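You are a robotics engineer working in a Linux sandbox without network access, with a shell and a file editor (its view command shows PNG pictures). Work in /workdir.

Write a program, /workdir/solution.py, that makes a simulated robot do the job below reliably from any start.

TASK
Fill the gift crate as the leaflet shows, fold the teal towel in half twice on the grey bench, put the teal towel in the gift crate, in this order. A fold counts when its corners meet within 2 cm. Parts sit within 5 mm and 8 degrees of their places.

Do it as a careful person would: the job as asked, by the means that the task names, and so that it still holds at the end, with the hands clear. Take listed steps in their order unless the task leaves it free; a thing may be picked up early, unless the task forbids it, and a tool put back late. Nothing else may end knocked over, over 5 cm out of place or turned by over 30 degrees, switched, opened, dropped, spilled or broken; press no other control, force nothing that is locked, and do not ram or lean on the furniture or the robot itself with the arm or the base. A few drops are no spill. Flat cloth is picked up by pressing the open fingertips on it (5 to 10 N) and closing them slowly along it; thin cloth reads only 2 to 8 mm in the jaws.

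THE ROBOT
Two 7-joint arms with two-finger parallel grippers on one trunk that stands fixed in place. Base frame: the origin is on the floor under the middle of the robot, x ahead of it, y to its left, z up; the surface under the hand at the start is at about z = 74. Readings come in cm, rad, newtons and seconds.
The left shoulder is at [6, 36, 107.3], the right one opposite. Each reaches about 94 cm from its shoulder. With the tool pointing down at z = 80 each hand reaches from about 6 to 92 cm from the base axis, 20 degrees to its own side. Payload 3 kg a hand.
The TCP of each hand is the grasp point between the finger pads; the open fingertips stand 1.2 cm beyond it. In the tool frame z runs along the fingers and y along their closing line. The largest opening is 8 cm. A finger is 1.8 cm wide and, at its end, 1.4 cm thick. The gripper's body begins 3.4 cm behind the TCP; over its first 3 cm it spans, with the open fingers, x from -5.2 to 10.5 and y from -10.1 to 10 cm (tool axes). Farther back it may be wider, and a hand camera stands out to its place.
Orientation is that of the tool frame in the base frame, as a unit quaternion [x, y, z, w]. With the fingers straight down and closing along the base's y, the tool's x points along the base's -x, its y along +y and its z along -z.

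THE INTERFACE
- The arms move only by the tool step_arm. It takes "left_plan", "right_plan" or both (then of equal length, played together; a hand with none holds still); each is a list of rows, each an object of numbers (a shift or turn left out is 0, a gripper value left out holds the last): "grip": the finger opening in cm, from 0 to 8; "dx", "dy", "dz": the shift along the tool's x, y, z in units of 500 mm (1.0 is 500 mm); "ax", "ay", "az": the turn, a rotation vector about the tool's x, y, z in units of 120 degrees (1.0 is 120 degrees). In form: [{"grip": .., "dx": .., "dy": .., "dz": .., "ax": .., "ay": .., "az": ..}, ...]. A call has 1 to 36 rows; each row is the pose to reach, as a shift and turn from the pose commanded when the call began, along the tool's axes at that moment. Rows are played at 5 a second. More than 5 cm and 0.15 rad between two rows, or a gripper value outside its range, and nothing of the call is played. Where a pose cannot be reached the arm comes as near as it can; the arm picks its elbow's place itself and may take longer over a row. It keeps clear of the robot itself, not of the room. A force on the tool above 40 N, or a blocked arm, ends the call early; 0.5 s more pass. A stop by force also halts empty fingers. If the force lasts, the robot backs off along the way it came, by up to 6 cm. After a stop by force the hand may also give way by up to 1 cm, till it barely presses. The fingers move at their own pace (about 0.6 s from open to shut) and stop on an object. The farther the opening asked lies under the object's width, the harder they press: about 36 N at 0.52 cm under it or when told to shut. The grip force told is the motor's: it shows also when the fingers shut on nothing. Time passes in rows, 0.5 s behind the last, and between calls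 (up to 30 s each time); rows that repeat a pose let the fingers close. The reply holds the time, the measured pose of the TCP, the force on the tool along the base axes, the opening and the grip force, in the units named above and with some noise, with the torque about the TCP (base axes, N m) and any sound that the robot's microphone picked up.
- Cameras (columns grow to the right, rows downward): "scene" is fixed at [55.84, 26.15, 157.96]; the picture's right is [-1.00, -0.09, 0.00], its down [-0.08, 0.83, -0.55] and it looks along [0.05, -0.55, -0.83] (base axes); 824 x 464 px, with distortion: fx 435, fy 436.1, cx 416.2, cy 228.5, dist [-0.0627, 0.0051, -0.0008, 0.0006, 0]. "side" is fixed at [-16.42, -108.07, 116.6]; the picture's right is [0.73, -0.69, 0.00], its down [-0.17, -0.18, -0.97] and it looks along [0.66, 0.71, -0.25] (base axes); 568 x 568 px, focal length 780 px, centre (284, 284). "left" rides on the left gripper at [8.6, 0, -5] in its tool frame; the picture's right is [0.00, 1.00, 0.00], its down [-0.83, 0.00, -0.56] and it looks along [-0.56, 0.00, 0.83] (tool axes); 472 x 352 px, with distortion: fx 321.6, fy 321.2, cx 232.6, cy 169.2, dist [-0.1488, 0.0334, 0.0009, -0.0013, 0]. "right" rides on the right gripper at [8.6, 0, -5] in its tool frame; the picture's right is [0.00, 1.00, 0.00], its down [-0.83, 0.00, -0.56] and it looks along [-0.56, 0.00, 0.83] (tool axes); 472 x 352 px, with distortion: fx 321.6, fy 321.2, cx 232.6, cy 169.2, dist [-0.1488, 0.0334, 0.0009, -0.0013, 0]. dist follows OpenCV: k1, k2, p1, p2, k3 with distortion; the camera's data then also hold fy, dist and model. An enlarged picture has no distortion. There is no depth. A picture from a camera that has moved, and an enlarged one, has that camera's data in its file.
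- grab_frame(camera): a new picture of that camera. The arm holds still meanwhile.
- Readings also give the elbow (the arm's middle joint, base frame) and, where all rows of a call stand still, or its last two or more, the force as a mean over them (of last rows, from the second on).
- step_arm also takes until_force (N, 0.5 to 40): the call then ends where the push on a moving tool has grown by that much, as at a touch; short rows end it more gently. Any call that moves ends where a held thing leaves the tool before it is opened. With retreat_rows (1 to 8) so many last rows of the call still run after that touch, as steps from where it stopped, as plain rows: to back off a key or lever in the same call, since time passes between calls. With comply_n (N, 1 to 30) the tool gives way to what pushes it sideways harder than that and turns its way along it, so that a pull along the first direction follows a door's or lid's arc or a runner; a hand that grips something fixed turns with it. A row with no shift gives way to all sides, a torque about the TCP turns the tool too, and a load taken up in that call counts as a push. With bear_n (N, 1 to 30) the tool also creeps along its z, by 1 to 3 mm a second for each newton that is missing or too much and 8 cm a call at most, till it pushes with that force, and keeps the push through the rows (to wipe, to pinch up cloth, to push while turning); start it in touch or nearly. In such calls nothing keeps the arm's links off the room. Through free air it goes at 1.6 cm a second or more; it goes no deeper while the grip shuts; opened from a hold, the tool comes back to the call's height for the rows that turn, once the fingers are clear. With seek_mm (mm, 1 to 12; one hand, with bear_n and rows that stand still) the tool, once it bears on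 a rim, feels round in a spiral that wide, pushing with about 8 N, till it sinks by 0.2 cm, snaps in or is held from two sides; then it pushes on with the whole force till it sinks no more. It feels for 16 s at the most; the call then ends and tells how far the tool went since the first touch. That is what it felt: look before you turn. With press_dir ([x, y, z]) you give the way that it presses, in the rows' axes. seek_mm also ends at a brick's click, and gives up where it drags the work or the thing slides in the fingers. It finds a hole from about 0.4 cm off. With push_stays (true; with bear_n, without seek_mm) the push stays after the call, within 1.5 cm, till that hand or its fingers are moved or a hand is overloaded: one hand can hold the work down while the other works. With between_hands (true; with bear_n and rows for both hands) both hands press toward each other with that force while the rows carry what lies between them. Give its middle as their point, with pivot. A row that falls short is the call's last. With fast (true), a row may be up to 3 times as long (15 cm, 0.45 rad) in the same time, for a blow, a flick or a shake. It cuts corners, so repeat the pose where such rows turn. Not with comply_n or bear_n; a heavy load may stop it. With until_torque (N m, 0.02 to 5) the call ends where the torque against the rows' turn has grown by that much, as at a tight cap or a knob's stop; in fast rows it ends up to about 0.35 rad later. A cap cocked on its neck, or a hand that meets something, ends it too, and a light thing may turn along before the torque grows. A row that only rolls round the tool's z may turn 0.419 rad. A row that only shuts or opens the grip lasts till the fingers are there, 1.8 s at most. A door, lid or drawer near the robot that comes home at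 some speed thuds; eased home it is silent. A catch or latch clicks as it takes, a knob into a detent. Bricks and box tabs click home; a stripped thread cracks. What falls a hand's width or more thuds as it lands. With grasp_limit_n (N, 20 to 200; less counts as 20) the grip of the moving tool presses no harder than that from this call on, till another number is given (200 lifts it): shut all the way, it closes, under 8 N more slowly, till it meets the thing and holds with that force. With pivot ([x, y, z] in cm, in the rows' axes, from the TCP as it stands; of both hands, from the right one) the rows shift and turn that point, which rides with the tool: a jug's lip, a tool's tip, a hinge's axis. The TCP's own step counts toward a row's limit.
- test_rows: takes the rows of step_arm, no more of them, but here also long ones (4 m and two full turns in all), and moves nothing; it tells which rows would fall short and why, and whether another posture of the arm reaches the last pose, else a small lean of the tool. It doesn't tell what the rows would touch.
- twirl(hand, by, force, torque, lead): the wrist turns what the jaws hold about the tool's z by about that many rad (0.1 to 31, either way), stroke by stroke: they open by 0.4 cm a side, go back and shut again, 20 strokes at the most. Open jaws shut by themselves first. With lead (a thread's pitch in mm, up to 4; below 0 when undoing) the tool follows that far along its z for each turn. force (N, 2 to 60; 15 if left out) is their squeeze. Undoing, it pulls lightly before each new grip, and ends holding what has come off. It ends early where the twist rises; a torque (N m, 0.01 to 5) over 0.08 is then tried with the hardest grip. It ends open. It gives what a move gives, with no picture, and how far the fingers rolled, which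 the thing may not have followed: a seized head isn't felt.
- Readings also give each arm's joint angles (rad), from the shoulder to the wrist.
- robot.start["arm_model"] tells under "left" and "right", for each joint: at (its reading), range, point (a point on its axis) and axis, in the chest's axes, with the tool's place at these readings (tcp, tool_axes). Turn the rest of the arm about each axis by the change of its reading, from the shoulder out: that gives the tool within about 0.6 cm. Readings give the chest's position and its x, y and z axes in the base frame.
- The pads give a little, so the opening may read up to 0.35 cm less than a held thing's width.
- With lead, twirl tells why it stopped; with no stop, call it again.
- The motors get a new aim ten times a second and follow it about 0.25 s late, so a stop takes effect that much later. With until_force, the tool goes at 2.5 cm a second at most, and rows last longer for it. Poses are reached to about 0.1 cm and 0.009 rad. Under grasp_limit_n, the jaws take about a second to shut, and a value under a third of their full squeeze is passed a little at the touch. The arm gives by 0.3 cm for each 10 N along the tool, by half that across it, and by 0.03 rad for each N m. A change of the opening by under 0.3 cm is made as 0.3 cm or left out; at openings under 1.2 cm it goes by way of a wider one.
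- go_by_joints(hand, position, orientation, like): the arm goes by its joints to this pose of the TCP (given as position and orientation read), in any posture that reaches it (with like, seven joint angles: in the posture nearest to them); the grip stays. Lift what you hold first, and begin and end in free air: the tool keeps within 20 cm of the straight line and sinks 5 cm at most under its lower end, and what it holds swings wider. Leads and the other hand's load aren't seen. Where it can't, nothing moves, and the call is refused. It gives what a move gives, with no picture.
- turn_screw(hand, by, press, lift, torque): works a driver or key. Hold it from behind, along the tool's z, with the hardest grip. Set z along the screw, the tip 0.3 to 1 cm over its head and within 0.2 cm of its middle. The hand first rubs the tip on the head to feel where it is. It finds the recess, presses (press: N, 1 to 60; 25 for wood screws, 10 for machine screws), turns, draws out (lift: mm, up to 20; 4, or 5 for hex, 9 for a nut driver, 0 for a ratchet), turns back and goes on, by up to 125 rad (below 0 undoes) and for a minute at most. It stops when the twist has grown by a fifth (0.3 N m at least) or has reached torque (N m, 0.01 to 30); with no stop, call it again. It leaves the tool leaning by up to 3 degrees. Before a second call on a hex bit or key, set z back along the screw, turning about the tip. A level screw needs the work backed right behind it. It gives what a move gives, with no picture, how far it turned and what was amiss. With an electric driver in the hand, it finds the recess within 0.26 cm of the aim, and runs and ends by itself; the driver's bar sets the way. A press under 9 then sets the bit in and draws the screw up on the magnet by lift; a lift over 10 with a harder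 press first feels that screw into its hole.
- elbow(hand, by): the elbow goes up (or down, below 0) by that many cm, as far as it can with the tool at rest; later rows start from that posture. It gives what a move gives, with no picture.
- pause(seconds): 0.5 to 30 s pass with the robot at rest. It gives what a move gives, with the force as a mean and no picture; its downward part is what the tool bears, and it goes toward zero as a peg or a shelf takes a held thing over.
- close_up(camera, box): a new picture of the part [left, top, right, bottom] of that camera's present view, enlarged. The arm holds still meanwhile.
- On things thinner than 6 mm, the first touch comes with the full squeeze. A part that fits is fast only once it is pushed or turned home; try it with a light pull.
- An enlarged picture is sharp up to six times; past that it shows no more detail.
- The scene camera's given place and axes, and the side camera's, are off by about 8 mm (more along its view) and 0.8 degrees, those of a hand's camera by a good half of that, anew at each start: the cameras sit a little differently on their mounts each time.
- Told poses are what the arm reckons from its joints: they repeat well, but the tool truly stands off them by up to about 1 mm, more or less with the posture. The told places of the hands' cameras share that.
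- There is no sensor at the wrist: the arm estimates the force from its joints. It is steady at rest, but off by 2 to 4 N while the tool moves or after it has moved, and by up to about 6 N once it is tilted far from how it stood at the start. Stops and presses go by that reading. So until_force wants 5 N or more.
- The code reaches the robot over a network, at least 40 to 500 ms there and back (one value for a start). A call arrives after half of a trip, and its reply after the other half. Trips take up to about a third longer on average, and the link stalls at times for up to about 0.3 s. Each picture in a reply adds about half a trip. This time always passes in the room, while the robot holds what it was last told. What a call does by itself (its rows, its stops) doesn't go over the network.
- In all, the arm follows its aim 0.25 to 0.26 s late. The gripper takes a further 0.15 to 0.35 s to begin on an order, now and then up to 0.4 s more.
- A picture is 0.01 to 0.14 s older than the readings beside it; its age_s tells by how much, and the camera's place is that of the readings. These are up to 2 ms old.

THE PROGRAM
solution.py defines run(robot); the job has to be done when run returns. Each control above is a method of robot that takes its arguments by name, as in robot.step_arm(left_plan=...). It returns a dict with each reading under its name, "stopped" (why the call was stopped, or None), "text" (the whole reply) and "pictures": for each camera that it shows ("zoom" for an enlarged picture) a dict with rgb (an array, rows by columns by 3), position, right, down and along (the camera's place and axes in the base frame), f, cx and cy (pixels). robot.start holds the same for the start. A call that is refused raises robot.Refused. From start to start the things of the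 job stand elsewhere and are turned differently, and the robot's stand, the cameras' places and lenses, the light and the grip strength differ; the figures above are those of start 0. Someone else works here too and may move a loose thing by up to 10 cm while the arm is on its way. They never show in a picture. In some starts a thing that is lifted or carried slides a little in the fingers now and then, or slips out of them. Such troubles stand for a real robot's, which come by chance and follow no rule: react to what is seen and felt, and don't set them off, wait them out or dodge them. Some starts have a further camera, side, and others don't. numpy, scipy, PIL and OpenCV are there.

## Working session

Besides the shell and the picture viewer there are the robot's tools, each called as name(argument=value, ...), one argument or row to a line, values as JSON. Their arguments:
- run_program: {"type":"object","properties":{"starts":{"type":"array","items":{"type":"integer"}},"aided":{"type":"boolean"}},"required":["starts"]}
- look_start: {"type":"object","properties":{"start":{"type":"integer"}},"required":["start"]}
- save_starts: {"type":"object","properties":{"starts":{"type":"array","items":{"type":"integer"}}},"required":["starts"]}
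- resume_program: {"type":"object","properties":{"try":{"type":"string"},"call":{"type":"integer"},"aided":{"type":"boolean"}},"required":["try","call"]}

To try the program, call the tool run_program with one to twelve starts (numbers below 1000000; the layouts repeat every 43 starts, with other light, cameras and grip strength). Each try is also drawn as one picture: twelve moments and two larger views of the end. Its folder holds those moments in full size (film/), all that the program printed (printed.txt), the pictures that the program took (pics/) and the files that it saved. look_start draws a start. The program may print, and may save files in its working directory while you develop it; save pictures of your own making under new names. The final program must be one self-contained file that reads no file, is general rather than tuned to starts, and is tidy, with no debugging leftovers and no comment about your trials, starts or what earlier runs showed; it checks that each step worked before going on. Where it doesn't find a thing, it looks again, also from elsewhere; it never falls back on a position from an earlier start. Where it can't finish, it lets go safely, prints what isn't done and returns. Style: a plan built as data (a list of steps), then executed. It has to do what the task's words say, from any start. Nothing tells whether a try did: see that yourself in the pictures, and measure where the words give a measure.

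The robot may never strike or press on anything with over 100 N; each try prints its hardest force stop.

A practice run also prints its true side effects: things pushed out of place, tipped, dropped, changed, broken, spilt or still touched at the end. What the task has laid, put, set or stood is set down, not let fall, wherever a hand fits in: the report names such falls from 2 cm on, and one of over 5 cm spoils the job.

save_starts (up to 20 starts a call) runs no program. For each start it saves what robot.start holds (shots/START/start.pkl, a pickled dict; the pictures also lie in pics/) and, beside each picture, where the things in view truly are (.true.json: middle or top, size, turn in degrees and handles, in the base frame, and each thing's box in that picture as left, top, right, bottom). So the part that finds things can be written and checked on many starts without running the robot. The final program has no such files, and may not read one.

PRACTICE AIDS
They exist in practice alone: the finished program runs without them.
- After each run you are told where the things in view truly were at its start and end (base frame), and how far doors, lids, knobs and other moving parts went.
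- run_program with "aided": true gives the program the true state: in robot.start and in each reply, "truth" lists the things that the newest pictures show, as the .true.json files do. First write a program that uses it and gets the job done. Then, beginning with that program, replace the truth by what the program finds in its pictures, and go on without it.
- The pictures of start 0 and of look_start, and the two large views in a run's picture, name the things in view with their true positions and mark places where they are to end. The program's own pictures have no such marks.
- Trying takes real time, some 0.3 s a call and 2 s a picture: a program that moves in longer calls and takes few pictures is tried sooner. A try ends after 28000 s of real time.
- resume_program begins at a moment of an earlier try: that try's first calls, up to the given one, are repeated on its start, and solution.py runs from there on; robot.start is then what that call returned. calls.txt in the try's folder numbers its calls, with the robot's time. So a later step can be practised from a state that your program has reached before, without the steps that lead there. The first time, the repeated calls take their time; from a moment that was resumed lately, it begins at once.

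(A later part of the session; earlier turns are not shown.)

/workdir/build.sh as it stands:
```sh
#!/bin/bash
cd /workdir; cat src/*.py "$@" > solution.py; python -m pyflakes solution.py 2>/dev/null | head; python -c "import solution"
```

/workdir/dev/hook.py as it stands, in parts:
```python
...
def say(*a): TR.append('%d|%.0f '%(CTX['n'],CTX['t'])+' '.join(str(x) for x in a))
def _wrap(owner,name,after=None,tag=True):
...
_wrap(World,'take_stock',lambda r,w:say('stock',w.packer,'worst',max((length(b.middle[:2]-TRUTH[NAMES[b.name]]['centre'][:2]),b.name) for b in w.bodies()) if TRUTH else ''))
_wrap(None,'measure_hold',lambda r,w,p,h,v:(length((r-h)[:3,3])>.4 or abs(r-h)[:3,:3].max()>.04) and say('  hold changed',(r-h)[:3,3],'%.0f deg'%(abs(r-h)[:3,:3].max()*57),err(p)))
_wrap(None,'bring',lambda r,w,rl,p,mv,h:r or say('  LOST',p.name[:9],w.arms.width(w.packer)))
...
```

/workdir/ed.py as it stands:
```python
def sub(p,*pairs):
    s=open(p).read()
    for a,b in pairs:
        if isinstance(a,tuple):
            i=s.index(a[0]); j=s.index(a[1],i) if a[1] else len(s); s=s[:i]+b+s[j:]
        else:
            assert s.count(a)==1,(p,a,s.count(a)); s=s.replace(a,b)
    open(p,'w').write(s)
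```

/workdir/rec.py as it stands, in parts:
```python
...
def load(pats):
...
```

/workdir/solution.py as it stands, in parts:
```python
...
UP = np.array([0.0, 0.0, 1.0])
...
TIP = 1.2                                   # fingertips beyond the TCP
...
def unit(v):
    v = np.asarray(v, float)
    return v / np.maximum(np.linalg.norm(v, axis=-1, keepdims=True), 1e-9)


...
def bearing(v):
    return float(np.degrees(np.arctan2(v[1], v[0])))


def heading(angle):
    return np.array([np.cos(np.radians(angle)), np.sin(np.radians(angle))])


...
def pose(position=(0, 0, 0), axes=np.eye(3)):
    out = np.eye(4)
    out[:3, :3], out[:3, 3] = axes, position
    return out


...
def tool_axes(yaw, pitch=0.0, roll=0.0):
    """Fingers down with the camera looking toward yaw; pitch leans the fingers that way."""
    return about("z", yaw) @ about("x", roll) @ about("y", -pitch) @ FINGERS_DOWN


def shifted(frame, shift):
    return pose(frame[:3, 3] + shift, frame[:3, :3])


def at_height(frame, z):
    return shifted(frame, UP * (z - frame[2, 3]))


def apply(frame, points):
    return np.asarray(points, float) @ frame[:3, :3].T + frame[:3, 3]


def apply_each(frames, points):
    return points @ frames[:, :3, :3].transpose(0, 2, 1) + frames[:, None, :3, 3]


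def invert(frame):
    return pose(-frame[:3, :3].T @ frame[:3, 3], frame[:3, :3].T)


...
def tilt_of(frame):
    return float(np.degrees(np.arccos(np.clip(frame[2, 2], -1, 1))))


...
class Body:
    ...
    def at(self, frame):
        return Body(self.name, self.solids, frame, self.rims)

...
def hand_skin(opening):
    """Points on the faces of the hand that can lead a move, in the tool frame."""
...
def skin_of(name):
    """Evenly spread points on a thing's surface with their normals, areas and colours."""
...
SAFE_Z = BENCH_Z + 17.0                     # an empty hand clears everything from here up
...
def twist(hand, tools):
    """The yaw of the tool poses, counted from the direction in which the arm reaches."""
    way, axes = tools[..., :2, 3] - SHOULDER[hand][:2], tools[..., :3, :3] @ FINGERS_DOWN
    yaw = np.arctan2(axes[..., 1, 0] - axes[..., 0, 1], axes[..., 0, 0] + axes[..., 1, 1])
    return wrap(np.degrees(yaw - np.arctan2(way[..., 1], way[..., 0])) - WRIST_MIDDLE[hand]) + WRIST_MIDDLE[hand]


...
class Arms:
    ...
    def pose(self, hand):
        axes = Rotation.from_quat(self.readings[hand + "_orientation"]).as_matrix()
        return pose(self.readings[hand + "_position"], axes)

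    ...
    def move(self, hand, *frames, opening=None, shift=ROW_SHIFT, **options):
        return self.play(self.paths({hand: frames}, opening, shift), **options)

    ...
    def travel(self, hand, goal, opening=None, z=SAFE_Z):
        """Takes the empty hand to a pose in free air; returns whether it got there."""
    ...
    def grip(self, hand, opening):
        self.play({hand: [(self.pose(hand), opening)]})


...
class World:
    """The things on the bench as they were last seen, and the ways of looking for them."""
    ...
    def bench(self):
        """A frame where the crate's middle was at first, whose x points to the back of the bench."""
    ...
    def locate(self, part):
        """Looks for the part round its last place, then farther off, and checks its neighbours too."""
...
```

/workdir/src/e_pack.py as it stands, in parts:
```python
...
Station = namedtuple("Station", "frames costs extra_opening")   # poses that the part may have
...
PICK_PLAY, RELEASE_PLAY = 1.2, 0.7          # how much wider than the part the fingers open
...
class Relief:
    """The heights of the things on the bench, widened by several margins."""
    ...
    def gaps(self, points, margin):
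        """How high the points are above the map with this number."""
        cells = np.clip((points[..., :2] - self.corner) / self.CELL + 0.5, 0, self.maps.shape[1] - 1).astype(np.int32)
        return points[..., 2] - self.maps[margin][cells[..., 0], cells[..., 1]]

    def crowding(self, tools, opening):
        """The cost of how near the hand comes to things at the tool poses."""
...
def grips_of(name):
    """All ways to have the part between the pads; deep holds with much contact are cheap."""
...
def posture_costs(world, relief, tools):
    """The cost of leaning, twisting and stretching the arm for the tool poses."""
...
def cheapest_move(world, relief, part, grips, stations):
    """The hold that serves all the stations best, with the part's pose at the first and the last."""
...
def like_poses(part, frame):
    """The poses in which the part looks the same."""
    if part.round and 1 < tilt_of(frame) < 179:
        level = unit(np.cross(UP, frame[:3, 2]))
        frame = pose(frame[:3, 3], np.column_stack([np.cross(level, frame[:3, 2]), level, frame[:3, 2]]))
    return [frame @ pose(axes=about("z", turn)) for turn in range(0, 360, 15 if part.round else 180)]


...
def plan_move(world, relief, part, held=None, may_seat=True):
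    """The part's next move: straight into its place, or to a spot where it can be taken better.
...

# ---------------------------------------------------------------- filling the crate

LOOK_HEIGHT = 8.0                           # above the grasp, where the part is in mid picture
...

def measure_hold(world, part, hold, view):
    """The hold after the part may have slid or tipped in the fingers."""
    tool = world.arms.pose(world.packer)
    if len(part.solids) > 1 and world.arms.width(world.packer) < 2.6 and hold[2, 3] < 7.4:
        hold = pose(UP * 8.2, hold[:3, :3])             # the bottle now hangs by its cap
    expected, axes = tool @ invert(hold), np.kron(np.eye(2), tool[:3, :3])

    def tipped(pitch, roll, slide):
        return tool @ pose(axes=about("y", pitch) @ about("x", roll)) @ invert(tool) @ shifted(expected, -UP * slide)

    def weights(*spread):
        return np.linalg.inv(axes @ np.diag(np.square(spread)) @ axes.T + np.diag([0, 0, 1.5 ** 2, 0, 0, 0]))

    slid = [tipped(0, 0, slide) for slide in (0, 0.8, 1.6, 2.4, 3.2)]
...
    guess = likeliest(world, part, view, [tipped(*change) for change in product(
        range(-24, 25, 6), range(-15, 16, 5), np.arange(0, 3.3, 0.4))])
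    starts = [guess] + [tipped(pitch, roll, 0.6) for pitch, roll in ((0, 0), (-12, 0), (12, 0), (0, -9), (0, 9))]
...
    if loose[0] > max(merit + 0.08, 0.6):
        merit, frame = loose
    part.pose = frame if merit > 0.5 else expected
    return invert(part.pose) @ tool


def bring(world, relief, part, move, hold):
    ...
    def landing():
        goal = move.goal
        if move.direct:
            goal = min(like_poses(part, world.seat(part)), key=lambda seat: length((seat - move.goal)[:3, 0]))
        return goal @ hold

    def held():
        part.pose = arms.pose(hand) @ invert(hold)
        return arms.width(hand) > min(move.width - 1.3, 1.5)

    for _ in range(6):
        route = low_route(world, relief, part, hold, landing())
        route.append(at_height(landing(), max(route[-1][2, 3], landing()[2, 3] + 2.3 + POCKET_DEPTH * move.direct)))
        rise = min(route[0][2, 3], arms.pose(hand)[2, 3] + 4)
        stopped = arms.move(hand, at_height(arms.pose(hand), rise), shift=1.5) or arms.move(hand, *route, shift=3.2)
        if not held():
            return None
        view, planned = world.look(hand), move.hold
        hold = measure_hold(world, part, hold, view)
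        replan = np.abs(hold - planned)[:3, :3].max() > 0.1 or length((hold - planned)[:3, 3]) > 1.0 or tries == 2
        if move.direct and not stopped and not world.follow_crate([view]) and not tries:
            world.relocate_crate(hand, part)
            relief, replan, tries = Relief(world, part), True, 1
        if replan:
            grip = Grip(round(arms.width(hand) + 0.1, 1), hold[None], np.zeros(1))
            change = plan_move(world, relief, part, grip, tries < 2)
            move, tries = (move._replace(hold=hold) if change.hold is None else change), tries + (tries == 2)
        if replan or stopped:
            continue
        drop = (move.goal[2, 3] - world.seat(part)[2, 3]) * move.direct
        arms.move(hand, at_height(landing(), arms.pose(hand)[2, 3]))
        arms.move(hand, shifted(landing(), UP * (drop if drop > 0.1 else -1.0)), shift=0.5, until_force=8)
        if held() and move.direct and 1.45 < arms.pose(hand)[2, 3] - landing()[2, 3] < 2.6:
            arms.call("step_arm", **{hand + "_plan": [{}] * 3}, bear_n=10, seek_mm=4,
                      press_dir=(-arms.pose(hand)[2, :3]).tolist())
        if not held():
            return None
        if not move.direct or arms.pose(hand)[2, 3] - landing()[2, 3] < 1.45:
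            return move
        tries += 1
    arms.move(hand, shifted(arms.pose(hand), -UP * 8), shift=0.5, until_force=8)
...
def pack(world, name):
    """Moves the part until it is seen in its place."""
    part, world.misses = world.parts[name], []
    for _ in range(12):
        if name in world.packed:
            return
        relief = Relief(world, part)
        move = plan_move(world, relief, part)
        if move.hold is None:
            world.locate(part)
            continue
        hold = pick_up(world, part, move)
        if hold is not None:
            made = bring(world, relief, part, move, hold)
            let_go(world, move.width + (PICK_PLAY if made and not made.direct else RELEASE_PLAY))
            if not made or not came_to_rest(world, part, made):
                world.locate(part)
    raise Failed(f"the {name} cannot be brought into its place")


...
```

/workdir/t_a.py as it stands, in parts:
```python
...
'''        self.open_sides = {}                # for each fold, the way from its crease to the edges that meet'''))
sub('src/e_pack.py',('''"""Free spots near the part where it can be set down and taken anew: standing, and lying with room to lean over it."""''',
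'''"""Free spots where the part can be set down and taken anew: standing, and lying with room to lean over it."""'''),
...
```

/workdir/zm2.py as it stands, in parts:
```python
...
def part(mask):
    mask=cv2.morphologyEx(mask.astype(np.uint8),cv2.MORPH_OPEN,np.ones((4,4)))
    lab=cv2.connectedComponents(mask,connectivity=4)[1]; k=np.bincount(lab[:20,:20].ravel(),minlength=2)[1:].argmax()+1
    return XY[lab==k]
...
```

```bash
cd /workdir && python - <<'EOF'
from ed import sub
sub('src/e_pack.py',
('''def measure_hold(world, part, hold, view):
    """The hold after the part may have slid or tipped in the fingers."""
''','''def measure_hold(world, part, hold, view, doubtful):
    """The hold after the part may have slid in the fingers or, what needs better proof unless in doubt, tipped."""
'''),
('if loose[0] > max(merit + 0.08, 0.6):','if loose[0] > max(merit + (0.08 if doubtful else 0.22), 0.7):'),
('hold = measure_hold(world, part, hold, view)','hold = measure_hold(world, part, hold, view, tries > 0)'),
('if held() and move.direct and 1.45 < arms.pose(hand)[2, 3] - landing()[2, 3] < 2.6:',
 'if held() and move.direct and min(drop + 0.55, 1.45) < arms.pose(hand)[2, 3] - landing()[2, 3] < 2.6:'),
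('''# ---------------------------------------------------------------- filling the crate
''','''def pushers(part, end, way):
    """Poses of the shut hand just behind this end of the part, for a push along the bearing."""
    out, side = np.append(heading(way), 0), np.append(heading(way + 90), 0)
    tools = np.array([pose(end + side * aside + UP * z, tool_axes(way + turn, pitch)) @ pose(-UP * TIP)
                      for turn, pitch, aside, z in product((0, 90, 180, 270), (-20, -10, 0, 10, 20, 30),
                                                           (-0.7, -0.35, 0, 0.35, 0.7), (-0.45, 0.15))])
    for _ in range(15):
        near = part.distance(apply_each(tools, hand_skin(0.0))).min(1) < 0.5
        tools[near, :3, 3] -= 0.3 * out
    return tools


def plan_nudge(world, relief, part):
    """The first and last tool pose of a straight push that frees a lying part from between things, or None."""
    points, normals = skin_of(part.name)[:2]
    core, halves = apply(part.pose, points - 0.5 * normals), (*part.half[:2], part.height / 2)
    level_axes = [k for k in range(2 * part.round, 3) if abs(part.pose[2, k]) < 0.5]
    best = np.inf, None
    for (slant, price), k, sense in product(((0, 0), (-6, 1), (6, 1), (-40, 4), (40, 4)), level_axes, (1, -1)):
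        axis = sense * part.pose[:3, k]
        way = bearing(axis) + slant
        out, tools = np.append(heading(way), 0), pushers(part, part.middle - axis * halves[k], way)
        costs = price + posture_costs(world, relief, tools) + relief.crowding(tools, 0.0)
        for distance in np.arange(1.0, 32.0):
            moved = part.at(shifted(part.pose, out * distance))
            tools, costs = tools[costs < best[0]], costs[costs < best[0]]
            if (not len(tools) or relief.gaps(core + out * distance, 0).min() < -0.2
                    or apply(invert(world.bench()), moved.middle)[0] < -17):
                break
            ends = pose(out * (distance + 0.5)) @ tools
            costs = 0.1 + np.maximum(costs, price + posture_costs(world, relief, ends) + relief.crowding(ends, 0.0))
            if costs.min() < best[0] and relief.gaps(apply(moved.pose, points), 2).min() > -9:
                here = Station(np.array(like_poses(part, moved.pose)), 0.0, PICK_PLAY)
                total = costs.min() + cheapest_move(world, relief, part, grips_of(part.name), [here]).cost
                if total < best[0]:
                    best = total, (tools[costs.argmin()], ends[costs.argmin()])
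    return best[1]


# ---------------------------------------------------------------- filling the crate
'''),
('''def measure_hold(''','''def nudge(world, relief, part):
    """Pushes a part that the fingers cannot get round to where they can."""
    arms, hand, push = world.arms, world.packer, plan_nudge(world, relief, part)
    if push and arms.travel(hand, shifted(push[0], UP * LOOK_HEIGHT), 0):
        if not arms.move(hand, push[0], shift=1.0, until_force=8):
            arms.move(hand, push[1], shift=0.8, until_force=10)
        arms.move(hand, at_height(arms.pose(hand), SAFE_Z), shift=2.0)
    arms.grip(hand, 8)


def measure_hold('''),
('''        if move.hold is None:
            world.locate(part)
''','''        if move.hold is None:
            nudge(world, relief, part)
            world.locate(part)
'''))
EOF
sed -i 's/lambda r,w,p,h,v:(length/lambda r,w,p,h,v,d:(length/' dev/hook.py
cat >> dev/hook.py <<'EOF'
_wrap(None,'plan_nudge',lambda r,w,rl,p:say('  NUDGE',p.name[:9],r and (apply(invert(w.crate.pose),[t[:3,3] for t in r]).tolist().__repr__()[:0],*apply(invert(w.crate.pose),[t[:3,3] for t in r]),'tw%.0f'%twist(w.packer,r[0]),'lean %.0f'%(180-tilt_of(r[0])))))
EOF
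./build.sh; cat > t_nu.py <<'EOF'
import pickle,time,sys
from solution import *
np.set_printoptions(suppress=True,precision=2,linewidth=170)
class A: pass
def world(run,i):
    e=pickle.load(open('runs/%s/log.pkl'%run,'rb'))[i]; w=World(A()); w.packer=e['cam']
    for b in (w.crate,w.holder,*w.parts.values()): b.pose=e['poses'].get(b.name)
    return w
if __name__=='__main__':
  for run,i,n in (('078_start172',44,'scent roller'),('078_start180',50,'scent roller'),('078_start183',31,'shampoo bottle'),('078_start175',59,'scent roller')):
    w=world(run,i); p=w.parts[n]; rl=Relief(w,p); t=time.time(); r=plan_nudge(w,rl,p); C=invert(w.crate.pose)
    print(run,apply(C,p.middle),'%.1fs'%(time.time()-t),r and (apply(C,[x[:3,3] for x in r]).tolist(),twist(w.packer,r[0]),180-tilt_of(r[0])))
    if r:
        d=(r[1]-r[0])[:3,3]; p.pose=shifted(p.pose,d-.5*unit(d)); m=plan_move(w,rl,p); print('  then',apply(C,p.middle),m.cost,m.direct,m.hold is not None and m.hold[:3,3])
EOF
python t_nu.py
```

```text
078_start172 [ -9.4  -13.7    0.92] 51.9s ([[-3.3118088101066334, -13.281283533993726, 2.2660060212929665], [-10.794031206376843, -13.797372670463222, 2.2661323966296294]], np.float64(-89.55371745370203), 0.0)
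  then [-16.38 -14.18   0.92] 13.229874652039575 False [0.7 0.  6.2]
078_start180 [ -3.96 -12.38   0.94] 34.8s ([[2.135355699923707, -12.95863853790856, 2.2920731228916367], [-10.358572800316317, -13.34819012338449, 2.2925126037089143]], np.float64(86.2442675692455), 1.2074182791366184e-06)
  then [-15.96 -12.75   0.94] 14.32396147711997 False [-0.7  0.   1.1]
078_start183 [  6.6  -12.64   2.33] 24.2s None
078_start175 [8.03 0.79 3.96] 7.7s None
```

```bash
cd /workdir && ls && wc -l src/*.py solution.py && cat build.sh && diff -r bak/src16 src
```

```text
all2.py
bak
bias.py
build.sh
chain.py
col.py
col2.py
dev
ds.py
ed.py
ev77.py
f1.py
geo0.py
geo1.py
geo2.py
held.pkl
held.py
land.py
last.sh
log.pkl
lp.py
lv.py
mk.sh
mklab.py
mock.py
mont.py
mp.py
off.py
old_sol.py
pics
pk.py
qs.py
rec.py
reg.py
reg1.py
reg3.py
res.py
runs
rw.py
shots
solution.py
src
st.py
st2.py
start0
sums.py
t_225.py
t_225b.py
t_238.py
t_240.py
t_241.py
t_a.py
t_bk.py
t_c.py
t_cal.py
t_cr.py
t_cr2.py
t_f.py
t_g.py
t_h.py
t_i.py
t_j.py
t_k.py
t_l.py
t_loc.py
t_loc2.py
t_m.py
t_mh.py
t_mh2.py
t_mh3.py
t_mh4.py
t_mh5.py
t_mh6.py
t_n.py
t_nu.py
t_out.py
t_p.py
t_s.py
t_stock.py
t_u.py
t_u2.py
t_u3.py
t_u4.py
t_v.py
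t_w.py
tr.py
tr.sh
trace.txt
tt.sh
tv.py
v
var.sh
zm.py
zm2.py
zm3.py
zv.py
   304 src/a_core.py
   404 src/b_sight.py
   212 src/c_arms.py
   282 src/d_world.py
   442 src/e_pack.py
   210 src/f_cloth.py
   241 src/g_nip.py
   233 src/h_towel.py
   227 src/i_fold.py
    58 src/z_run.py
  2613 solution.py
  5226 total
#!/bin/bash
cd /workdir; cat src/*.py "$@" > solution.py; python -m pyflakes solution.py 2>/dev/null | head; python -c "import solution"
diff -r bak/src16/e_pack.py src/e_pack.py
203a204,242
> def pushers(part, end, way):
>     """Poses of the shut hand just behind this end of the part, for a push along the bearing."""
>     out, side = np.append(heading(way), 0), np.append(heading(way + 90), 0)
>     tools = np.array([pose(end + side * aside + UP * z, tool_axes(way + turn, pitch)) @ pose(-UP * TIP)
>                       for turn, pitch, aside, z in product((0, 90, 180, 270), (-20, -10, 0, 10, 20, 30),
>                                                            (-0.7, -0.35, 0, 0.35, 0.7), (-0.45, 0.15))])
>     for _ in range(15):
>         near = part.distance(apply_each(tools, hand_skin(0.0))).min(1) < 0.5
>         tools[near, :3, 3] -= 0.3 * out
>     return tools
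> 
> 
> def plan_nudge(world, relief, part):
>     """The first and last tool pose of a straight push that frees a lying part from between things, or None."""
>     points, normals = skin_of(part.name)[:2]
>     core, halves = apply(part.pose, points - 0.5 * normals), (*part.half[:2], part.height / 2)
>     level_axes = [k for k in range(2 * part.round, 3) if abs(part.pose[2, k]) < 0.5]
>     best = np.inf, None
>     for (slant, price), k, sense in product(((0, 0), (-6, 1), (6, 1), (-40, 4), (40, 4)), level_axes, (1, -1)):
>         axis = sense * part.pose[:3, k]
>         way = bearing(axis) + slant
>         out, tools = np.append(heading(way), 0), pushers(part, part.middle - axis * halves[k], way)
>         costs = price + posture_costs(world, relief, tools) + relief.crowding(tools, 0.0)
>         for distance in np.arange(1.0, 32.0):
>             moved = part.at(shifted(part.pose, out * distance))
>             tools, costs = tools[costs < best[0]], costs[costs < best[0]]
>             if (not len(tools) or relief.gaps(core + out * distance, 0).min() < -0.2
>                     or apply(invert(world.bench()), moved.middle)[0] < -17):
>                 break
>             ends = pose(out * (distance + 0.5)) @ tools
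>             costs = 0.1 + np.maximum(costs, price + posture_costs(world, relief, ends) + relief.crowding(ends, 0.0))
>             if costs.min() < best[0] and relief.gaps(apply(moved.pose, points), 2).min() > -9:
>                 here = Station(np.array(like_poses(part, moved.pose)), 0.0, PICK_PLAY)
>                 total = costs.min() + cheapest_move(world, relief, part, grips_of(part.name), [here]).cost
>                 if total < best[0]:
>                     best = total, (tools[costs.argmin()], ends[costs.argmin()])
>     return best[1]
> 
> 
267,268c306,317
< def measure_hold(world, part, hold, view):
<     """The hold after the part may have slid or tipped in the fingers."""
---
> def nudge(world, relief, part):
>     """Pushes a part that the fingers cannot get round to where they can."""
>     arms, hand, push = world.arms, world.packer, plan_nudge(world, relief, part)
>     if push and arms.travel(hand, shifted(push[0], UP * LOOK_HEIGHT), 0):
>         if not arms.move(hand, push[0], shift=1.0, until_force=8):
>             arms.move(hand, push[1], shift=0.8, until_force=10)
>         arms.move(hand, at_height(arms.pose(hand), SAFE_Z), shift=2.0)
>     arms.grip(hand, 8)
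> 
> 
> def measure_hold(world, part, hold, view, doubtful):
>     """The hold after the part may have slid in the fingers or, what needs better proof unless in doubt, tipped."""
286c335
<     if loose[0] > max(merit + 0.08, 0.6):
---
>     if loose[0] > max(merit + (0.08 if doubtful else 0.22), 0.7):
314c363
<         hold = measure_hold(world, part, hold, view)
---
>         hold = measure_hold(world, part, hold, view, tries > 0)
328c377
<         if held() and move.direct and 1.45 < arms.pose(hand)[2, 3] - landing()[2, 3] < 2.6:
---
>         if held() and move.direct and min(drop + 0.55, 1.45) < arms.pose(hand)[2, 3] - landing()[2, 3] < 2.6:
363a413
>             nudge(world, relief, part)
```

```bash
cd /workdir && cat src/e_pack.py
```

```text
# ---------------------------------------------------------------- planning grasps

Grip = namedtuple("Grip", "width holds costs")                  # holds: tool poses in the part's frame
Station = namedtuple("Station", "frames costs extra_opening")   # poses that the part may have
Move = namedtuple("Move", "cost width hold start goal direct", defaults=[None] * 5)
PICK_PLAY, RELEASE_PLAY = 1.2, 0.7          # how much wider than the part the fingers open
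DROPS = (0.0, 0.4, 0.8, 1.15)               # where the fingers do not fit, the pocket guides the last bit
MOST_LEAN = 62.0


class Relief:
    """The heights of the things on the bench, widened by several margins."""

    CELL, SPAN, MARGINS = 0.15, 51.0, (1, 3, 6, 40)

    def __init__(self, world, but, aside=-12):
        bodies, centre = [*world.bodies(but), world.leaflet()], apply(world.bench(), (0, aside, 0))
        self.corner = centre[:2] - self.SPAN
        steps = np.arange(0, 2 * self.SPAN, self.CELL)
        grid = np.stack(np.meshgrid(steps, steps, [BENCH_Z], indexing="ij"), -1).reshape(-1, 3) + (*self.corner, 0)
        eye = np.append(centre[:2], 1e5)
        rays = unit(grid - eye)
        heights = (eye[2] + cast(bodies, eye, rays)[0] * rays[:, 2]).reshape(len(steps), -1).astype(np.float32)
        kernels = [cv2.getStructuringElement(cv2.MORPH_ELLIPSE, (2 * m + 1, 2 * m + 1)) for m in self.MARGINS]
        self.maps = np.array([cv2.dilate(heights, kernel) for kernel in kernels])

    def gaps(self, points, margin):
        """How high the points are above the map with this number."""
        cells = np.clip((points[..., :2] - self.corner) / self.CELL + 0.5, 0, self.maps.shape[1] - 1).astype(np.int32)
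        return points[..., 2] - self.maps[margin][cells[..., 0], cells[..., 1]]

    def crowding(self, tools, opening):
        """The cost of how near the hand comes to things at the tool poses."""
        skin = hand_skin(opening)
        points, finger = apply_each(tools, skin), skin[:, 2] > -3.39
        near = self.gaps(points, 1)
        blocked = np.minimum(self.gaps(points[:, finger], 0).min(1), near[:, ~finger].min(1)) < -0.02
        return np.where(blocked, np.inf, 1.0 * (near.min(1) < 0.25) + 0.4 * (self.gaps(points, 2).min(1) < 0.55))


def faces_of(part):
    """The pairs of faces that the pads can press: frame (closing along y), width, half sizes, cost."""
    (thick, wide, _), tall = part.half, part.height / 2
    if len(part.solids) > 1:
        return [(pose(UP * 3.3), 3.2, 0.25, 3.1, 0.0), (pose(UP * 8.0), 2.2, 0.25, 0.8, 0.3)]
    middle = pose(UP * tall)
    if part.round:
        faces, end = [(middle, 2 * wide, 0.25, tall, 0.0)], (0.8 * wide, 0.8 * wide)
    else:
        faces, end = [(middle, 2 * wide, thick, tall, 0.25 * (thick > 0.5)),
                      (middle @ pose(axes=about("z", 90)), 2 * thick, wide, tall, 1.0 * (thick < 0.5))], (thick, wide)
    if part.height < 7:
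        faces += [(middle @ pose(axes=about("x", way)), part.height, *end, 0.0) for way in (-90, 90)]
    return faces


@lru_cache(None)
def grips_of(name):
    """All ways to have the part between the pads; deep holds with much contact are cheap."""
    pad = np.array(list(product(np.linspace(-0.9, 0.9, 13), [0], np.linspace(-0.8, TIP, 14))))
    grips = []
    for frame, width, across, along, cost in faces_of(Body(name, PARTS[name].solids)):
        sideways = [u * side for u in (0.35, 0.7, 1.05, 1.35, 2.0) for side in (-1, 1) if u < across + 1.25]
        holds, costs = [], []
        for pitch, u in product(range(-180, 180, 9), [0.0, *sideways]):
            ring = np.array([pose((u, 0, v), tool_axes(0, pitch)) for v in np.arange(along + 0.3, -along - 0.4, -0.3)])
            x, _, z = np.moveaxis(apply_each(ring, pad), -1, 0)
            touch = (np.abs(x) <= across) & (np.abs(z) <= along)
            depth = np.minimum(along - np.where(touch, z, 9).min(1), along + np.where(touch, z, -9).max(1))
            contact = touch.mean(1) / min(1, across / 0.9)
            firm = (contact > 0.08) & (depth > min(0.9, along))
            if PARTS[name].solids[0].round:
                beside = np.abs(z) <= along
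                firm &= (np.where(beside, x, 9).min(1) < -0.5) & (np.where(beside, x, -9).max(1) > 0.5)
            total = cost + 0.5 * np.maximum(3 - depth, 0) ** 2 + 0.15 * np.maximum(4.3 - depth, 0) + 0.4 * abs(u)
            holds.append(frame @ ring[firm])
            costs.append((total + 3 * np.maximum(0.6 - contact, 0))[firm])
        grips.append(Grip(width, np.vstack(holds), np.concatenate(costs)))
    return grips


def posture_costs(world, relief, tools):
    """The cost of leaning, twisting and stretching the arm for the tool poses."""
    hand, costs = world.packer, np.full(tools.shape[:-2], np.inf)
    usable = (-tools[..., 2, 2] > np.cos(np.radians(MOST_LEAN))) & (np.abs(tools[..., 2, 1]) < 0.4)
    tools = tools[usable]
    lean = np.degrees(np.arccos(np.clip(-tools[:, 2, 2], -1, 1)))
    spare = np.minimum(spare_reach(hand, tools), spare_reach(hand, pose(UP * 9) @ tools))
    cost = (lean / 55) ** 2 + lean / 120 + (twist(hand, tools) / 150) ** 2 + np.maximum(2 - spare, 0) / 3
    cost += 5 * np.abs(tools[:, 2, 1])
    for miss in world.misses:
        off = np.abs(tools - miss)
        cost += 2.0 * (off[:, :3, :3].max((1, 2)) < 0.25) * (off[:, :3, 3].max(1) < 2.5)
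    costs[usable] = np.where((spare > 0.6) & (relief.gaps(wrist(hand, tools), 3) > 7.5), cost, np.inf)
    return costs


def cheapest_move(world, relief, part, grips, stations):
    """The hold that serves all the stations best, with the part's pose at the first and the last."""
    best, shape = Move(np.inf), part.at(np.eye(4))
    sway = max(length(station.frames[0, :2, 2]) for station in stations)
    for grip in grips:
        level = np.all([np.abs(grip.holds[:, :3, 1] @ s.frames[:, 2, :3].T).min(1) < 0.4 for s in stations], axis=0)
        holds = grip.holds[level]
        prices = grip.costs[level] + 0.4 * sway * np.abs(holds[:, 2, 3] - part.height / 2)
        tables = [posture_costs(world, relief, s.frames @ holds[:, None]) + s.costs for s in stations]
        bounds = prices + sum(table.min(1) for table in tables)
        skin = hand_skin(grip.width + 0.55)
        skin = skin[(np.abs(skin[:, 1]) < 5) & (skin[:, 2] > -11)]
        order = np.argsort(bounds)
        for batch in np.array_split(order, len(order) // 16 + 1):
            batch = batch[bounds[batch] < best.cost - 0.02]
            if not len(batch):
                break
            fits = shape.distance(apply_each(holds[batch], skin)).min(1) > 0.25
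            totals, choices = np.where(fits | (len(stations) == 1 == len(holds)), prices[batch], np.inf), []
            for station, table in zip(stations, tables):
                costs = table[batch]
                row, column = np.nonzero(costs + totals[:, None] < best.cost)
                opening = min(8.0, grip.width + station.extra_opening)
                costs[row, column] += relief.crowding(station.frames[column] @ holds[batch][row], opening)
                totals = totals + costs.min(1)
                choices.append(station.frames[costs.argmin(1)])
            k = totals.argmin()
            if totals[k] < best.cost:
                best = Move(totals[k], grip.width, holds[batch][k], choices[0][k], choices[-1][k])
    return best


def like_poses(part, frame):
    """The poses in which the part looks the same."""
    if part.round and 1 < tilt_of(frame) < 179:
        level = unit(np.cross(UP, frame[:3, 2]))
        frame = pose(frame[:3, 3], np.column_stack([np.cross(level, frame[:3, 2]), level, frame[:3, 2]]))
    return [frame @ pose(axes=about("z", turn)) for turn in range(0, 360, 15 if part.round else 180)]


def resting_places(world, relief, part):
    """Free spots where the part can be set down and taken anew: standing, and lying with room to lean over it."""
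    bench = world.bench()
    spots = [apply(bench, (x, y, 0)) for x, y in product((-12, -7, -2, 3), (-48, -42, -36, -30, -24, -18, 18))]
    spots = [spot for spot in spots if relief.gaps(spot, 3) > -0.1]
    spots.sort(key=lambda spot: length(spot - part.middle) + 30 * (apply(invert(bench), spot)[1] > 0))
    bay = apply(world.crate.pose, (*BAY.mean(0), CRATE_FLOOR))
    upright = [(standing(spot, spot[2], yaw_of(world.crate.pose) + turn), 1.5)
               for spot, turn in product([*spots[:2], bay], range(0, 360, 30)) if relief.gaps(spot, 3) > -0.1]
    ways = [(spot, azimuth(world.packer, spot) + turn) for spot, turn in product(spots, (-40, 40, -20, 20, -60, 60))]
    retakes = np.array([pose(spot + (*2 * heading(way), 2.3), tool_axes(way, -48)) for spot, way in ways])
    room = posture_costs(world, relief, retakes) + relief.crowding(retakes, 7.0) if ways else []
    lying = []
    for (spot, way), side in product([way for way, cost in zip(ways, room) if cost < 2.5][:12], range(4)):
        axes = about("z", way) @ about("y", 90) @ about("z", 90 * side)
        if part.half[0] > 0.5 or side % 2 == 0:
            lying.append((pose(spot + UP * part.half[side % 2], axes) @ pose(-UP * part.height / 2),
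                          9 + abs(abs(way - azimuth(world.packer, spot)) - 40) / 20))
    return [Station(np.array([frame for frame, _ in places]),
                    np.array([cost + length(frame[:3, 3] - part.middle) / 40 for frame, cost in places]), PICK_PLAY)
            for places in (upright, lying) if places]


def plan_move(world, relief, part, held=None, may_seat=True):
    """The part's next move: straight into its place, or to a spot where it can be taken better.

    If it is held already, held is its grip.
    """
    grips = [held] if held else grips_of(part.name)
    here = [] if held else [Station(np.array(like_poses(part, part.pose)), 0.0, PICK_PLAY)]
    seats = like_poses(part, world.seat(part))
    there = Station(np.array([shifted(seat, UP * drop) for drop in DROPS for seat in seats]),
                    1.5 * np.repeat(DROPS, len(seats)), RELEASE_PLAY)
    move = cheapest_move(world, relief, part, grips * may_seat, [*here, there])._replace(direct=True)
    if move.cost > 3:
        last_move = min(cheapest_move(world, relief, part, grips_of(part.name), [there]).cost, 20)
        for spots in resting_places(world, relief, part):
            spots = spots._replace(costs=spots.costs + last_move)
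            if move.cost > spots.costs.min() + 0.3:
                detour = cheapest_move(world, relief, part, grips, [*here, spots])._replace(direct=False)
                move = min(move, detour, key=lambda option: option.cost)
    return move


def low_route(world, relief, part, hold, goal):
    """Tool poses that take the held part to above the goal: low, yet clear even if it slides to the fingertips."""
    hand, start = world.packer, world.arms.pose(world.packer)
    load = apply(invert(hold), skin_of(part.name)[0])
    sag = np.clip(TIP - load[:, 2].min(), 2.2, 4.0)
    count = max(2, row_count(hand, start, goal, 1.5, ROW_TURN))
    straight = np.array([start, *between(hand, start, goal, count)])
    way = np.append((goal - start)[:2, 3], 0)
    routes = []
    for bulge in (0, -0.2, 0.2, -0.4, 0.4):
        tools = straight.copy()
        tools[:, :3, 3] += np.outer(np.sin(np.linspace(0, np.pi, count + 1)), np.cross(UP, way)) * bulge
        tools[:, 2, 3] += np.maximum(sag - relief.gaps(apply_each(tools, load), 2).min(1),
                                     1.0 - relief.gaps(apply_each(tools, hand_skin(8.0)), 2).min(1))
        z = np.maximum.reduce([np.pad(tools[:, 2, 3], 1, "edge")[k:k + count + 1] for k in range(3)])
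        tools[:, 2, 3] = np.minimum(np.maximum.accumulate(z), np.maximum.accumulate(z[::-1])[::-1])
        short = np.maximum(0.5 - spare_reach(hand, tools).min(), 0)
        routes.append((tools[:, 2, 3].mean() + 4 * abs(bulge) + 50 * short, tools))
    tools = min(routes, key=lambda route: route[0])[1]
    return [*tools[:-1:2], tools[-1]]


def pushers(part, end, way):
    """Poses of the shut hand just behind this end of the part, for a push along the bearing."""
    out, side = np.append(heading(way), 0), np.append(heading(way + 90), 0)
    tools = np.array([pose(end + side * aside + UP * z, tool_axes(way + turn, pitch)) @ pose(-UP * TIP)
                      for turn, pitch, aside, z in product((0, 90, 180, 270), (-20, -10, 0, 10, 20, 30),
                                                           (-0.7, -0.35, 0, 0.35, 0.7), (-0.45, 0.15))])
    for _ in range(15):
        near = part.distance(apply_each(tools, hand_skin(0.0))).min(1) < 0.5
        tools[near, :3, 3] -= 0.3 * out
    return tools


def plan_nudge(world, relief, part):
    """The first and last tool pose of a straight push that frees a lying part from between things, or None."""
    points, normals = skin_of(part.name)[:2]
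    core, halves = apply(part.pose, points - 0.5 * normals), (*part.half[:2], part.height / 2)
    level_axes = [k for k in range(2 * part.round, 3) if abs(part.pose[2, k]) < 0.5]
    best = np.inf, None
    for (slant, price), k, sense in product(((0, 0), (-6, 1), (6, 1), (-40, 4), (40, 4)), level_axes, (1, -1)):
        axis = sense * part.pose[:3, k]
        way = bearing(axis) + slant
        out, tools = np.append(heading(way), 0), pushers(part, part.middle - axis * halves[k], way)
        costs = price + posture_costs(world, relief, tools) + relief.crowding(tools, 0.0)
        for distance in np.arange(1.0, 32.0):
            moved = part.at(shifted(part.pose, out * distance))
            tools, costs = tools[costs < best[0]], costs[costs < best[0]]
            if (not len(tools) or relief.gaps(core + out * distance, 0).min() < -0.2
                    or apply(invert(world.bench()), moved.middle)[0] < -17):
                break
            ends = pose(out * (distance + 0.5)) @ tools
            costs = 0.1 + np.maximum(costs, price + posture_costs(world, relief, ends) + relief.crowding(ends, 0.0))
            if costs.min() < best[0] and relief.gaps(apply(moved.pose, points), 2).min() > -9:
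                here = Station(np.array(like_poses(part, moved.pose)), 0.0, PICK_PLAY)
                total = costs.min() + cheapest_move(world, relief, part, grips_of(part.name), [here]).cost
                if total < best[0]:
                    best = total, (tools[costs.argmin()], ends[costs.argmin()])
    return best[1]


# ---------------------------------------------------------------- filling the crate

LOOK_HEIGHT = 8.0                           # above the grasp, where the part is in mid picture
POCKET_DEPTH = 2.2


def likeliest(world, part, view, frames):
    """The pose, among many, whose colours the picture bears out best."""
    frames = np.array(frames)
    return frames[Evidence(view, part, world.bodies(part)).score(frames[:, :3, :3], frames[:, :3, 3])[0].argmax()]


def best_fit(world, part, view, starts, weights, pivot=None):
    """Aligns the part from several poses, of which the first is favoured; returns the merit and the pose."""
    fits, others = [], world.bodies(part)
    evidence = Evidence(view, part, others)
    for start in starts:
        fitted = part.at(start)
        share = align(fitted, [view], others, weights, (1.0, 0.5, 0.3, 0.2), pivot=pivot)
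        (colours,), (cover,) = evidence.score(fitted.pose[None, :3, :3], fitted.pose[None, :3, 3])
        fits.append((share + 0.3 * colours / max(cover, 1e-6) - 0.06 * bool(fits), fitted.pose))
    return max(fits, key=lambda fit: fit[0])


def pick_up(world, part, move):
    """Takes the part; returns its hold, or None."""
    arms, hand = world.arms, world.packer
    opening, part.pose = min(8.0, move.width + PICK_PLAY), move.start
    tools = [part.pose @ move.hold, move.goal @ move.hold]
    if not arms.travel(hand, shifted(tools[0], UP * LOOK_HEIGHT), opening):
        world.misses.append(tools[0])
        return None
    just_found, world.just_found = world.just_found is part, None
    if not world.confirm(part, [world.look(hand)]) and not just_found:
        world.locate(part)
        return None
    tools[0] = part.pose @ move.hold
    way = [tools[0], shifted(tools[0], UP * 6), shifted(tools[1], UP * 6), tools[1]]
    for tool, frames in zip(tools, (way[:1], way)):
        if not arms.can_reach({hand: frames}):
            world.misses.append(tool)
            return None
    back = unit(UP - tools[0][2, 1] * tools[0][:3, 1])
    if not arms.move(hand, shifted(tools[0], back * 5)):
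        arms.move(hand, tools[0], shift=1.0, until_force=10)
    if length((arms.pose(hand) - tools[0])[:3, 3]) < 0.5:
        arms.grip(hand, 0)
        if abs(arms.width(hand) - move.width) < 0.5:
            return invert(part.pose) @ pose(arms.pose(hand)[:3, 3], tools[0][:3, :3])
    world.misses.append(tools[0])
    let_go(world, opening)
    world.locate(part)
    return None


def let_go(world, opening):
    arms, hand = world.arms, world.packer
    tool = arms.pose(hand)
    back = unit(UP - tool[2, 1] * tool[:3, 1])
    arms.grip(hand, min(8.0, opening))
    arms.move(hand, shifted(tool, back * 3), shifted(tool, back * 3 + UP * 6), shift=2.0)


def nudge(world, relief, part):
    """Pushes a part that the fingers cannot get round to where they can."""
    arms, hand, push = world.arms, world.packer, plan_nudge(world, relief, part)
    if push and arms.travel(hand, shifted(push[0], UP * LOOK_HEIGHT), 0):
        if not arms.move(hand, push[0], shift=1.0, until_force=8):
            arms.move(hand, push[1], shift=0.8, until_force=10)
        arms.move(hand, at_height(arms.pose(hand), SAFE_Z), shift=2.0)
    arms.grip(hand, 8)


def measure_hold(world, part, hold, view, doubtful):
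    """The hold after the part may have slid in the fingers or, what needs better proof unless in doubt, tipped."""
    tool = world.arms.pose(world.packer)
    if len(part.solids) > 1 and world.arms.width(world.packer) < 2.6 and hold[2, 3] < 7.4:
        hold = pose(UP * 8.2, hold[:3, :3])             # the bottle now hangs by its cap
    expected, axes = tool @ invert(hold), np.kron(np.eye(2), tool[:3, :3])

    def tipped(pitch, roll, slide):
        return tool @ pose(axes=about("y", pitch) @ about("x", roll)) @ invert(tool) @ shifted(expected, -UP * slide)

    def weights(*spread):
        return np.linalg.inv(axes @ np.diag(np.square(spread)) @ axes.T + np.diag([0, 0, 1.5 ** 2, 0, 0, 0]))

    slid = [tipped(0, 0, slide) for slide in (0, 0.8, 1.6, 2.4, 3.2)]
    merit, frame = best_fit(world, part, view, slid, weights(0.12, 0.05, 0.2, 0.01, 0.02, 0.005), tool[:3, 3])
    guess = likeliest(world, part, view, [tipped(*change) for change in product(
        range(-24, 25, 6), range(-15, 16, 5), np.arange(0, 3.3, 0.4))])
    starts = [guess] + [tipped(pitch, roll, 0.6) for pitch, roll in ((0, 0), (-12, 0), (12, 0), (0, -9), (0, 9))]
    loose = best_fit(world, part, view, starts, weights(0.2, 0.15, 0.3, 0.08, 0.08, 0.01), tool[:3, 3])
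    if loose[0] > max(merit + (0.08 if doubtful else 0.22), 0.7):
        merit, frame = loose
    part.pose = frame if merit > 0.5 else expected
    return invert(part.pose) @ tool


def bring(world, relief, part, move, hold):
    """Carries the part to its goal and lowers it there. Returns the move as made, or None if the part is lost."""
    arms, hand, tries = world.arms, world.packer, 0

    def landing():
        goal = move.goal
        if move.direct:
            goal = min(like_poses(part, world.seat(part)), key=lambda seat: length((seat - move.goal)[:3, 0]))
        return goal @ hold

    def held():
        part.pose = arms.pose(hand) @ invert(hold)
        return arms.width(hand) > min(move.width - 1.3, 1.5)

    for _ in range(6):
        route = low_route(world, relief, part, hold, landing())
        route.append(at_height(landing(), max(route[-1][2, 3], landing()[2, 3] + 2.3 + POCKET_DEPTH * move.direct)))
        rise = min(route[0][2, 3], arms.pose(hand)[2, 3] + 4)
        stopped = arms.move(hand, at_height(arms.pose(hand), rise), shift=1.5) or arms.move(hand, *route, shift=3.2)
        if not held():
            return None
        view, planned = world.look(hand), move.hold
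        hold = measure_hold(world, part, hold, view, tries > 0)
        replan = np.abs(hold - planned)[:3, :3].max() > 0.1 or length((hold - planned)[:3, 3]) > 1.0 or tries == 2
        if move.direct and not stopped and not world.follow_crate([view]) and not tries:
            world.relocate_crate(hand, part)
            relief, replan, tries = Relief(world, part), True, 1
        if replan:
            grip = Grip(round(arms.width(hand) + 0.1, 1), hold[None], np.zeros(1))
            change = plan_move(world, relief, part, grip, tries < 2)
            move, tries = (move._replace(hold=hold) if change.hold is None else change), tries + (tries == 2)
        if replan or stopped:
            continue
        drop = (move.goal[2, 3] - world.seat(part)[2, 3]) * move.direct
        arms.move(hand, at_height(landing(), arms.pose(hand)[2, 3]))
        arms.move(hand, shifted(landing(), UP * (drop if drop > 0.1 else -1.0)), shift=0.5, until_force=8)
        if held() and move.direct and min(drop + 0.55, 1.45) < arms.pose(hand)[2, 3] - landing()[2, 3] < 2.6:
            arms.call("step_arm", **{hand + "_plan": [{}] * 3}, bear_n=10, seek_mm=4,
                      press_dir=(-arms.pose(hand)[2, :3]).tolist())
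        if not held():
            return None
        if not move.direct or arms.pose(hand)[2, 3] - landing()[2, 3] < 1.45:
            return move
        tries += 1
    arms.move(hand, shifted(arms.pose(hand), -UP * 8), shift=0.5, until_force=8)
    return None


def came_to_rest(world, part, move):
    """Looks whether the part that was just let go stays where it was put."""
    view = world.look(world.packer)
    part.pose = world.seat(part) if move.direct else move.goal
    if move.direct:
        higher = likeliest(world, part, view, [shifted(part.pose, UP * z) for z in np.arange(0, 3, 0.2)])
        _, frame = best_fit(world, part, view, [part.pose, higher], freedom(part.pose, 0.1, 0.4, turn=0.05))
        if frame[2, 3] > part.pose[2, 3] + 0.6:
            return False
    if not world.confirm(part, [view]):
        return False
    world.note(part)
    return move.direct == (part.name in world.packed)


def pack(world, name):
    """Moves the part until it is seen in its place."""
    part, world.misses = world.parts[name], []
    for _ in range(12):
        if name in world.packed:
            return
        relief = Relief(world, part)
        move = plan_move(world, relief, part)
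        if move.hold is None:
            nudge(world, relief, part)
            world.locate(part)
            continue
        hold = pick_up(world, part, move)
        if hold is not None:
            made = bring(world, relief, part, move, hold)
            let_go(world, move.width + (PICK_PLAY if made and not made.direct else RELEASE_PLAY))
            if not made or not came_to_rest(world, part, made):
                world.locate(part)
    raise Failed(f"the {name} cannot be brought into its place")


def check_packing(world):
    """Looks at the filled crate from three sides and puts right what does not sit in its place."""
    for _ in range(3):
        views = world.look_around(world.packer, apply(world.crate.pose, (10, 0, 4)), 30, (-65, 0, 65), -10)
        if not world.follow_crate(views):
            world.relocate_crate(world.packer)
            continue
        for part in world.parts.values():
            seen = part.at(part.pose)
            if world.settle(seen, views) < 0.35 or not world.is_seated(seen):
                world.locate(part)
        if len(world.packed) == len(PARTS):
            return
        for name in PARTS:
            pack(world, name)
    raise Failed("the parts do not all sit in their places")
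```

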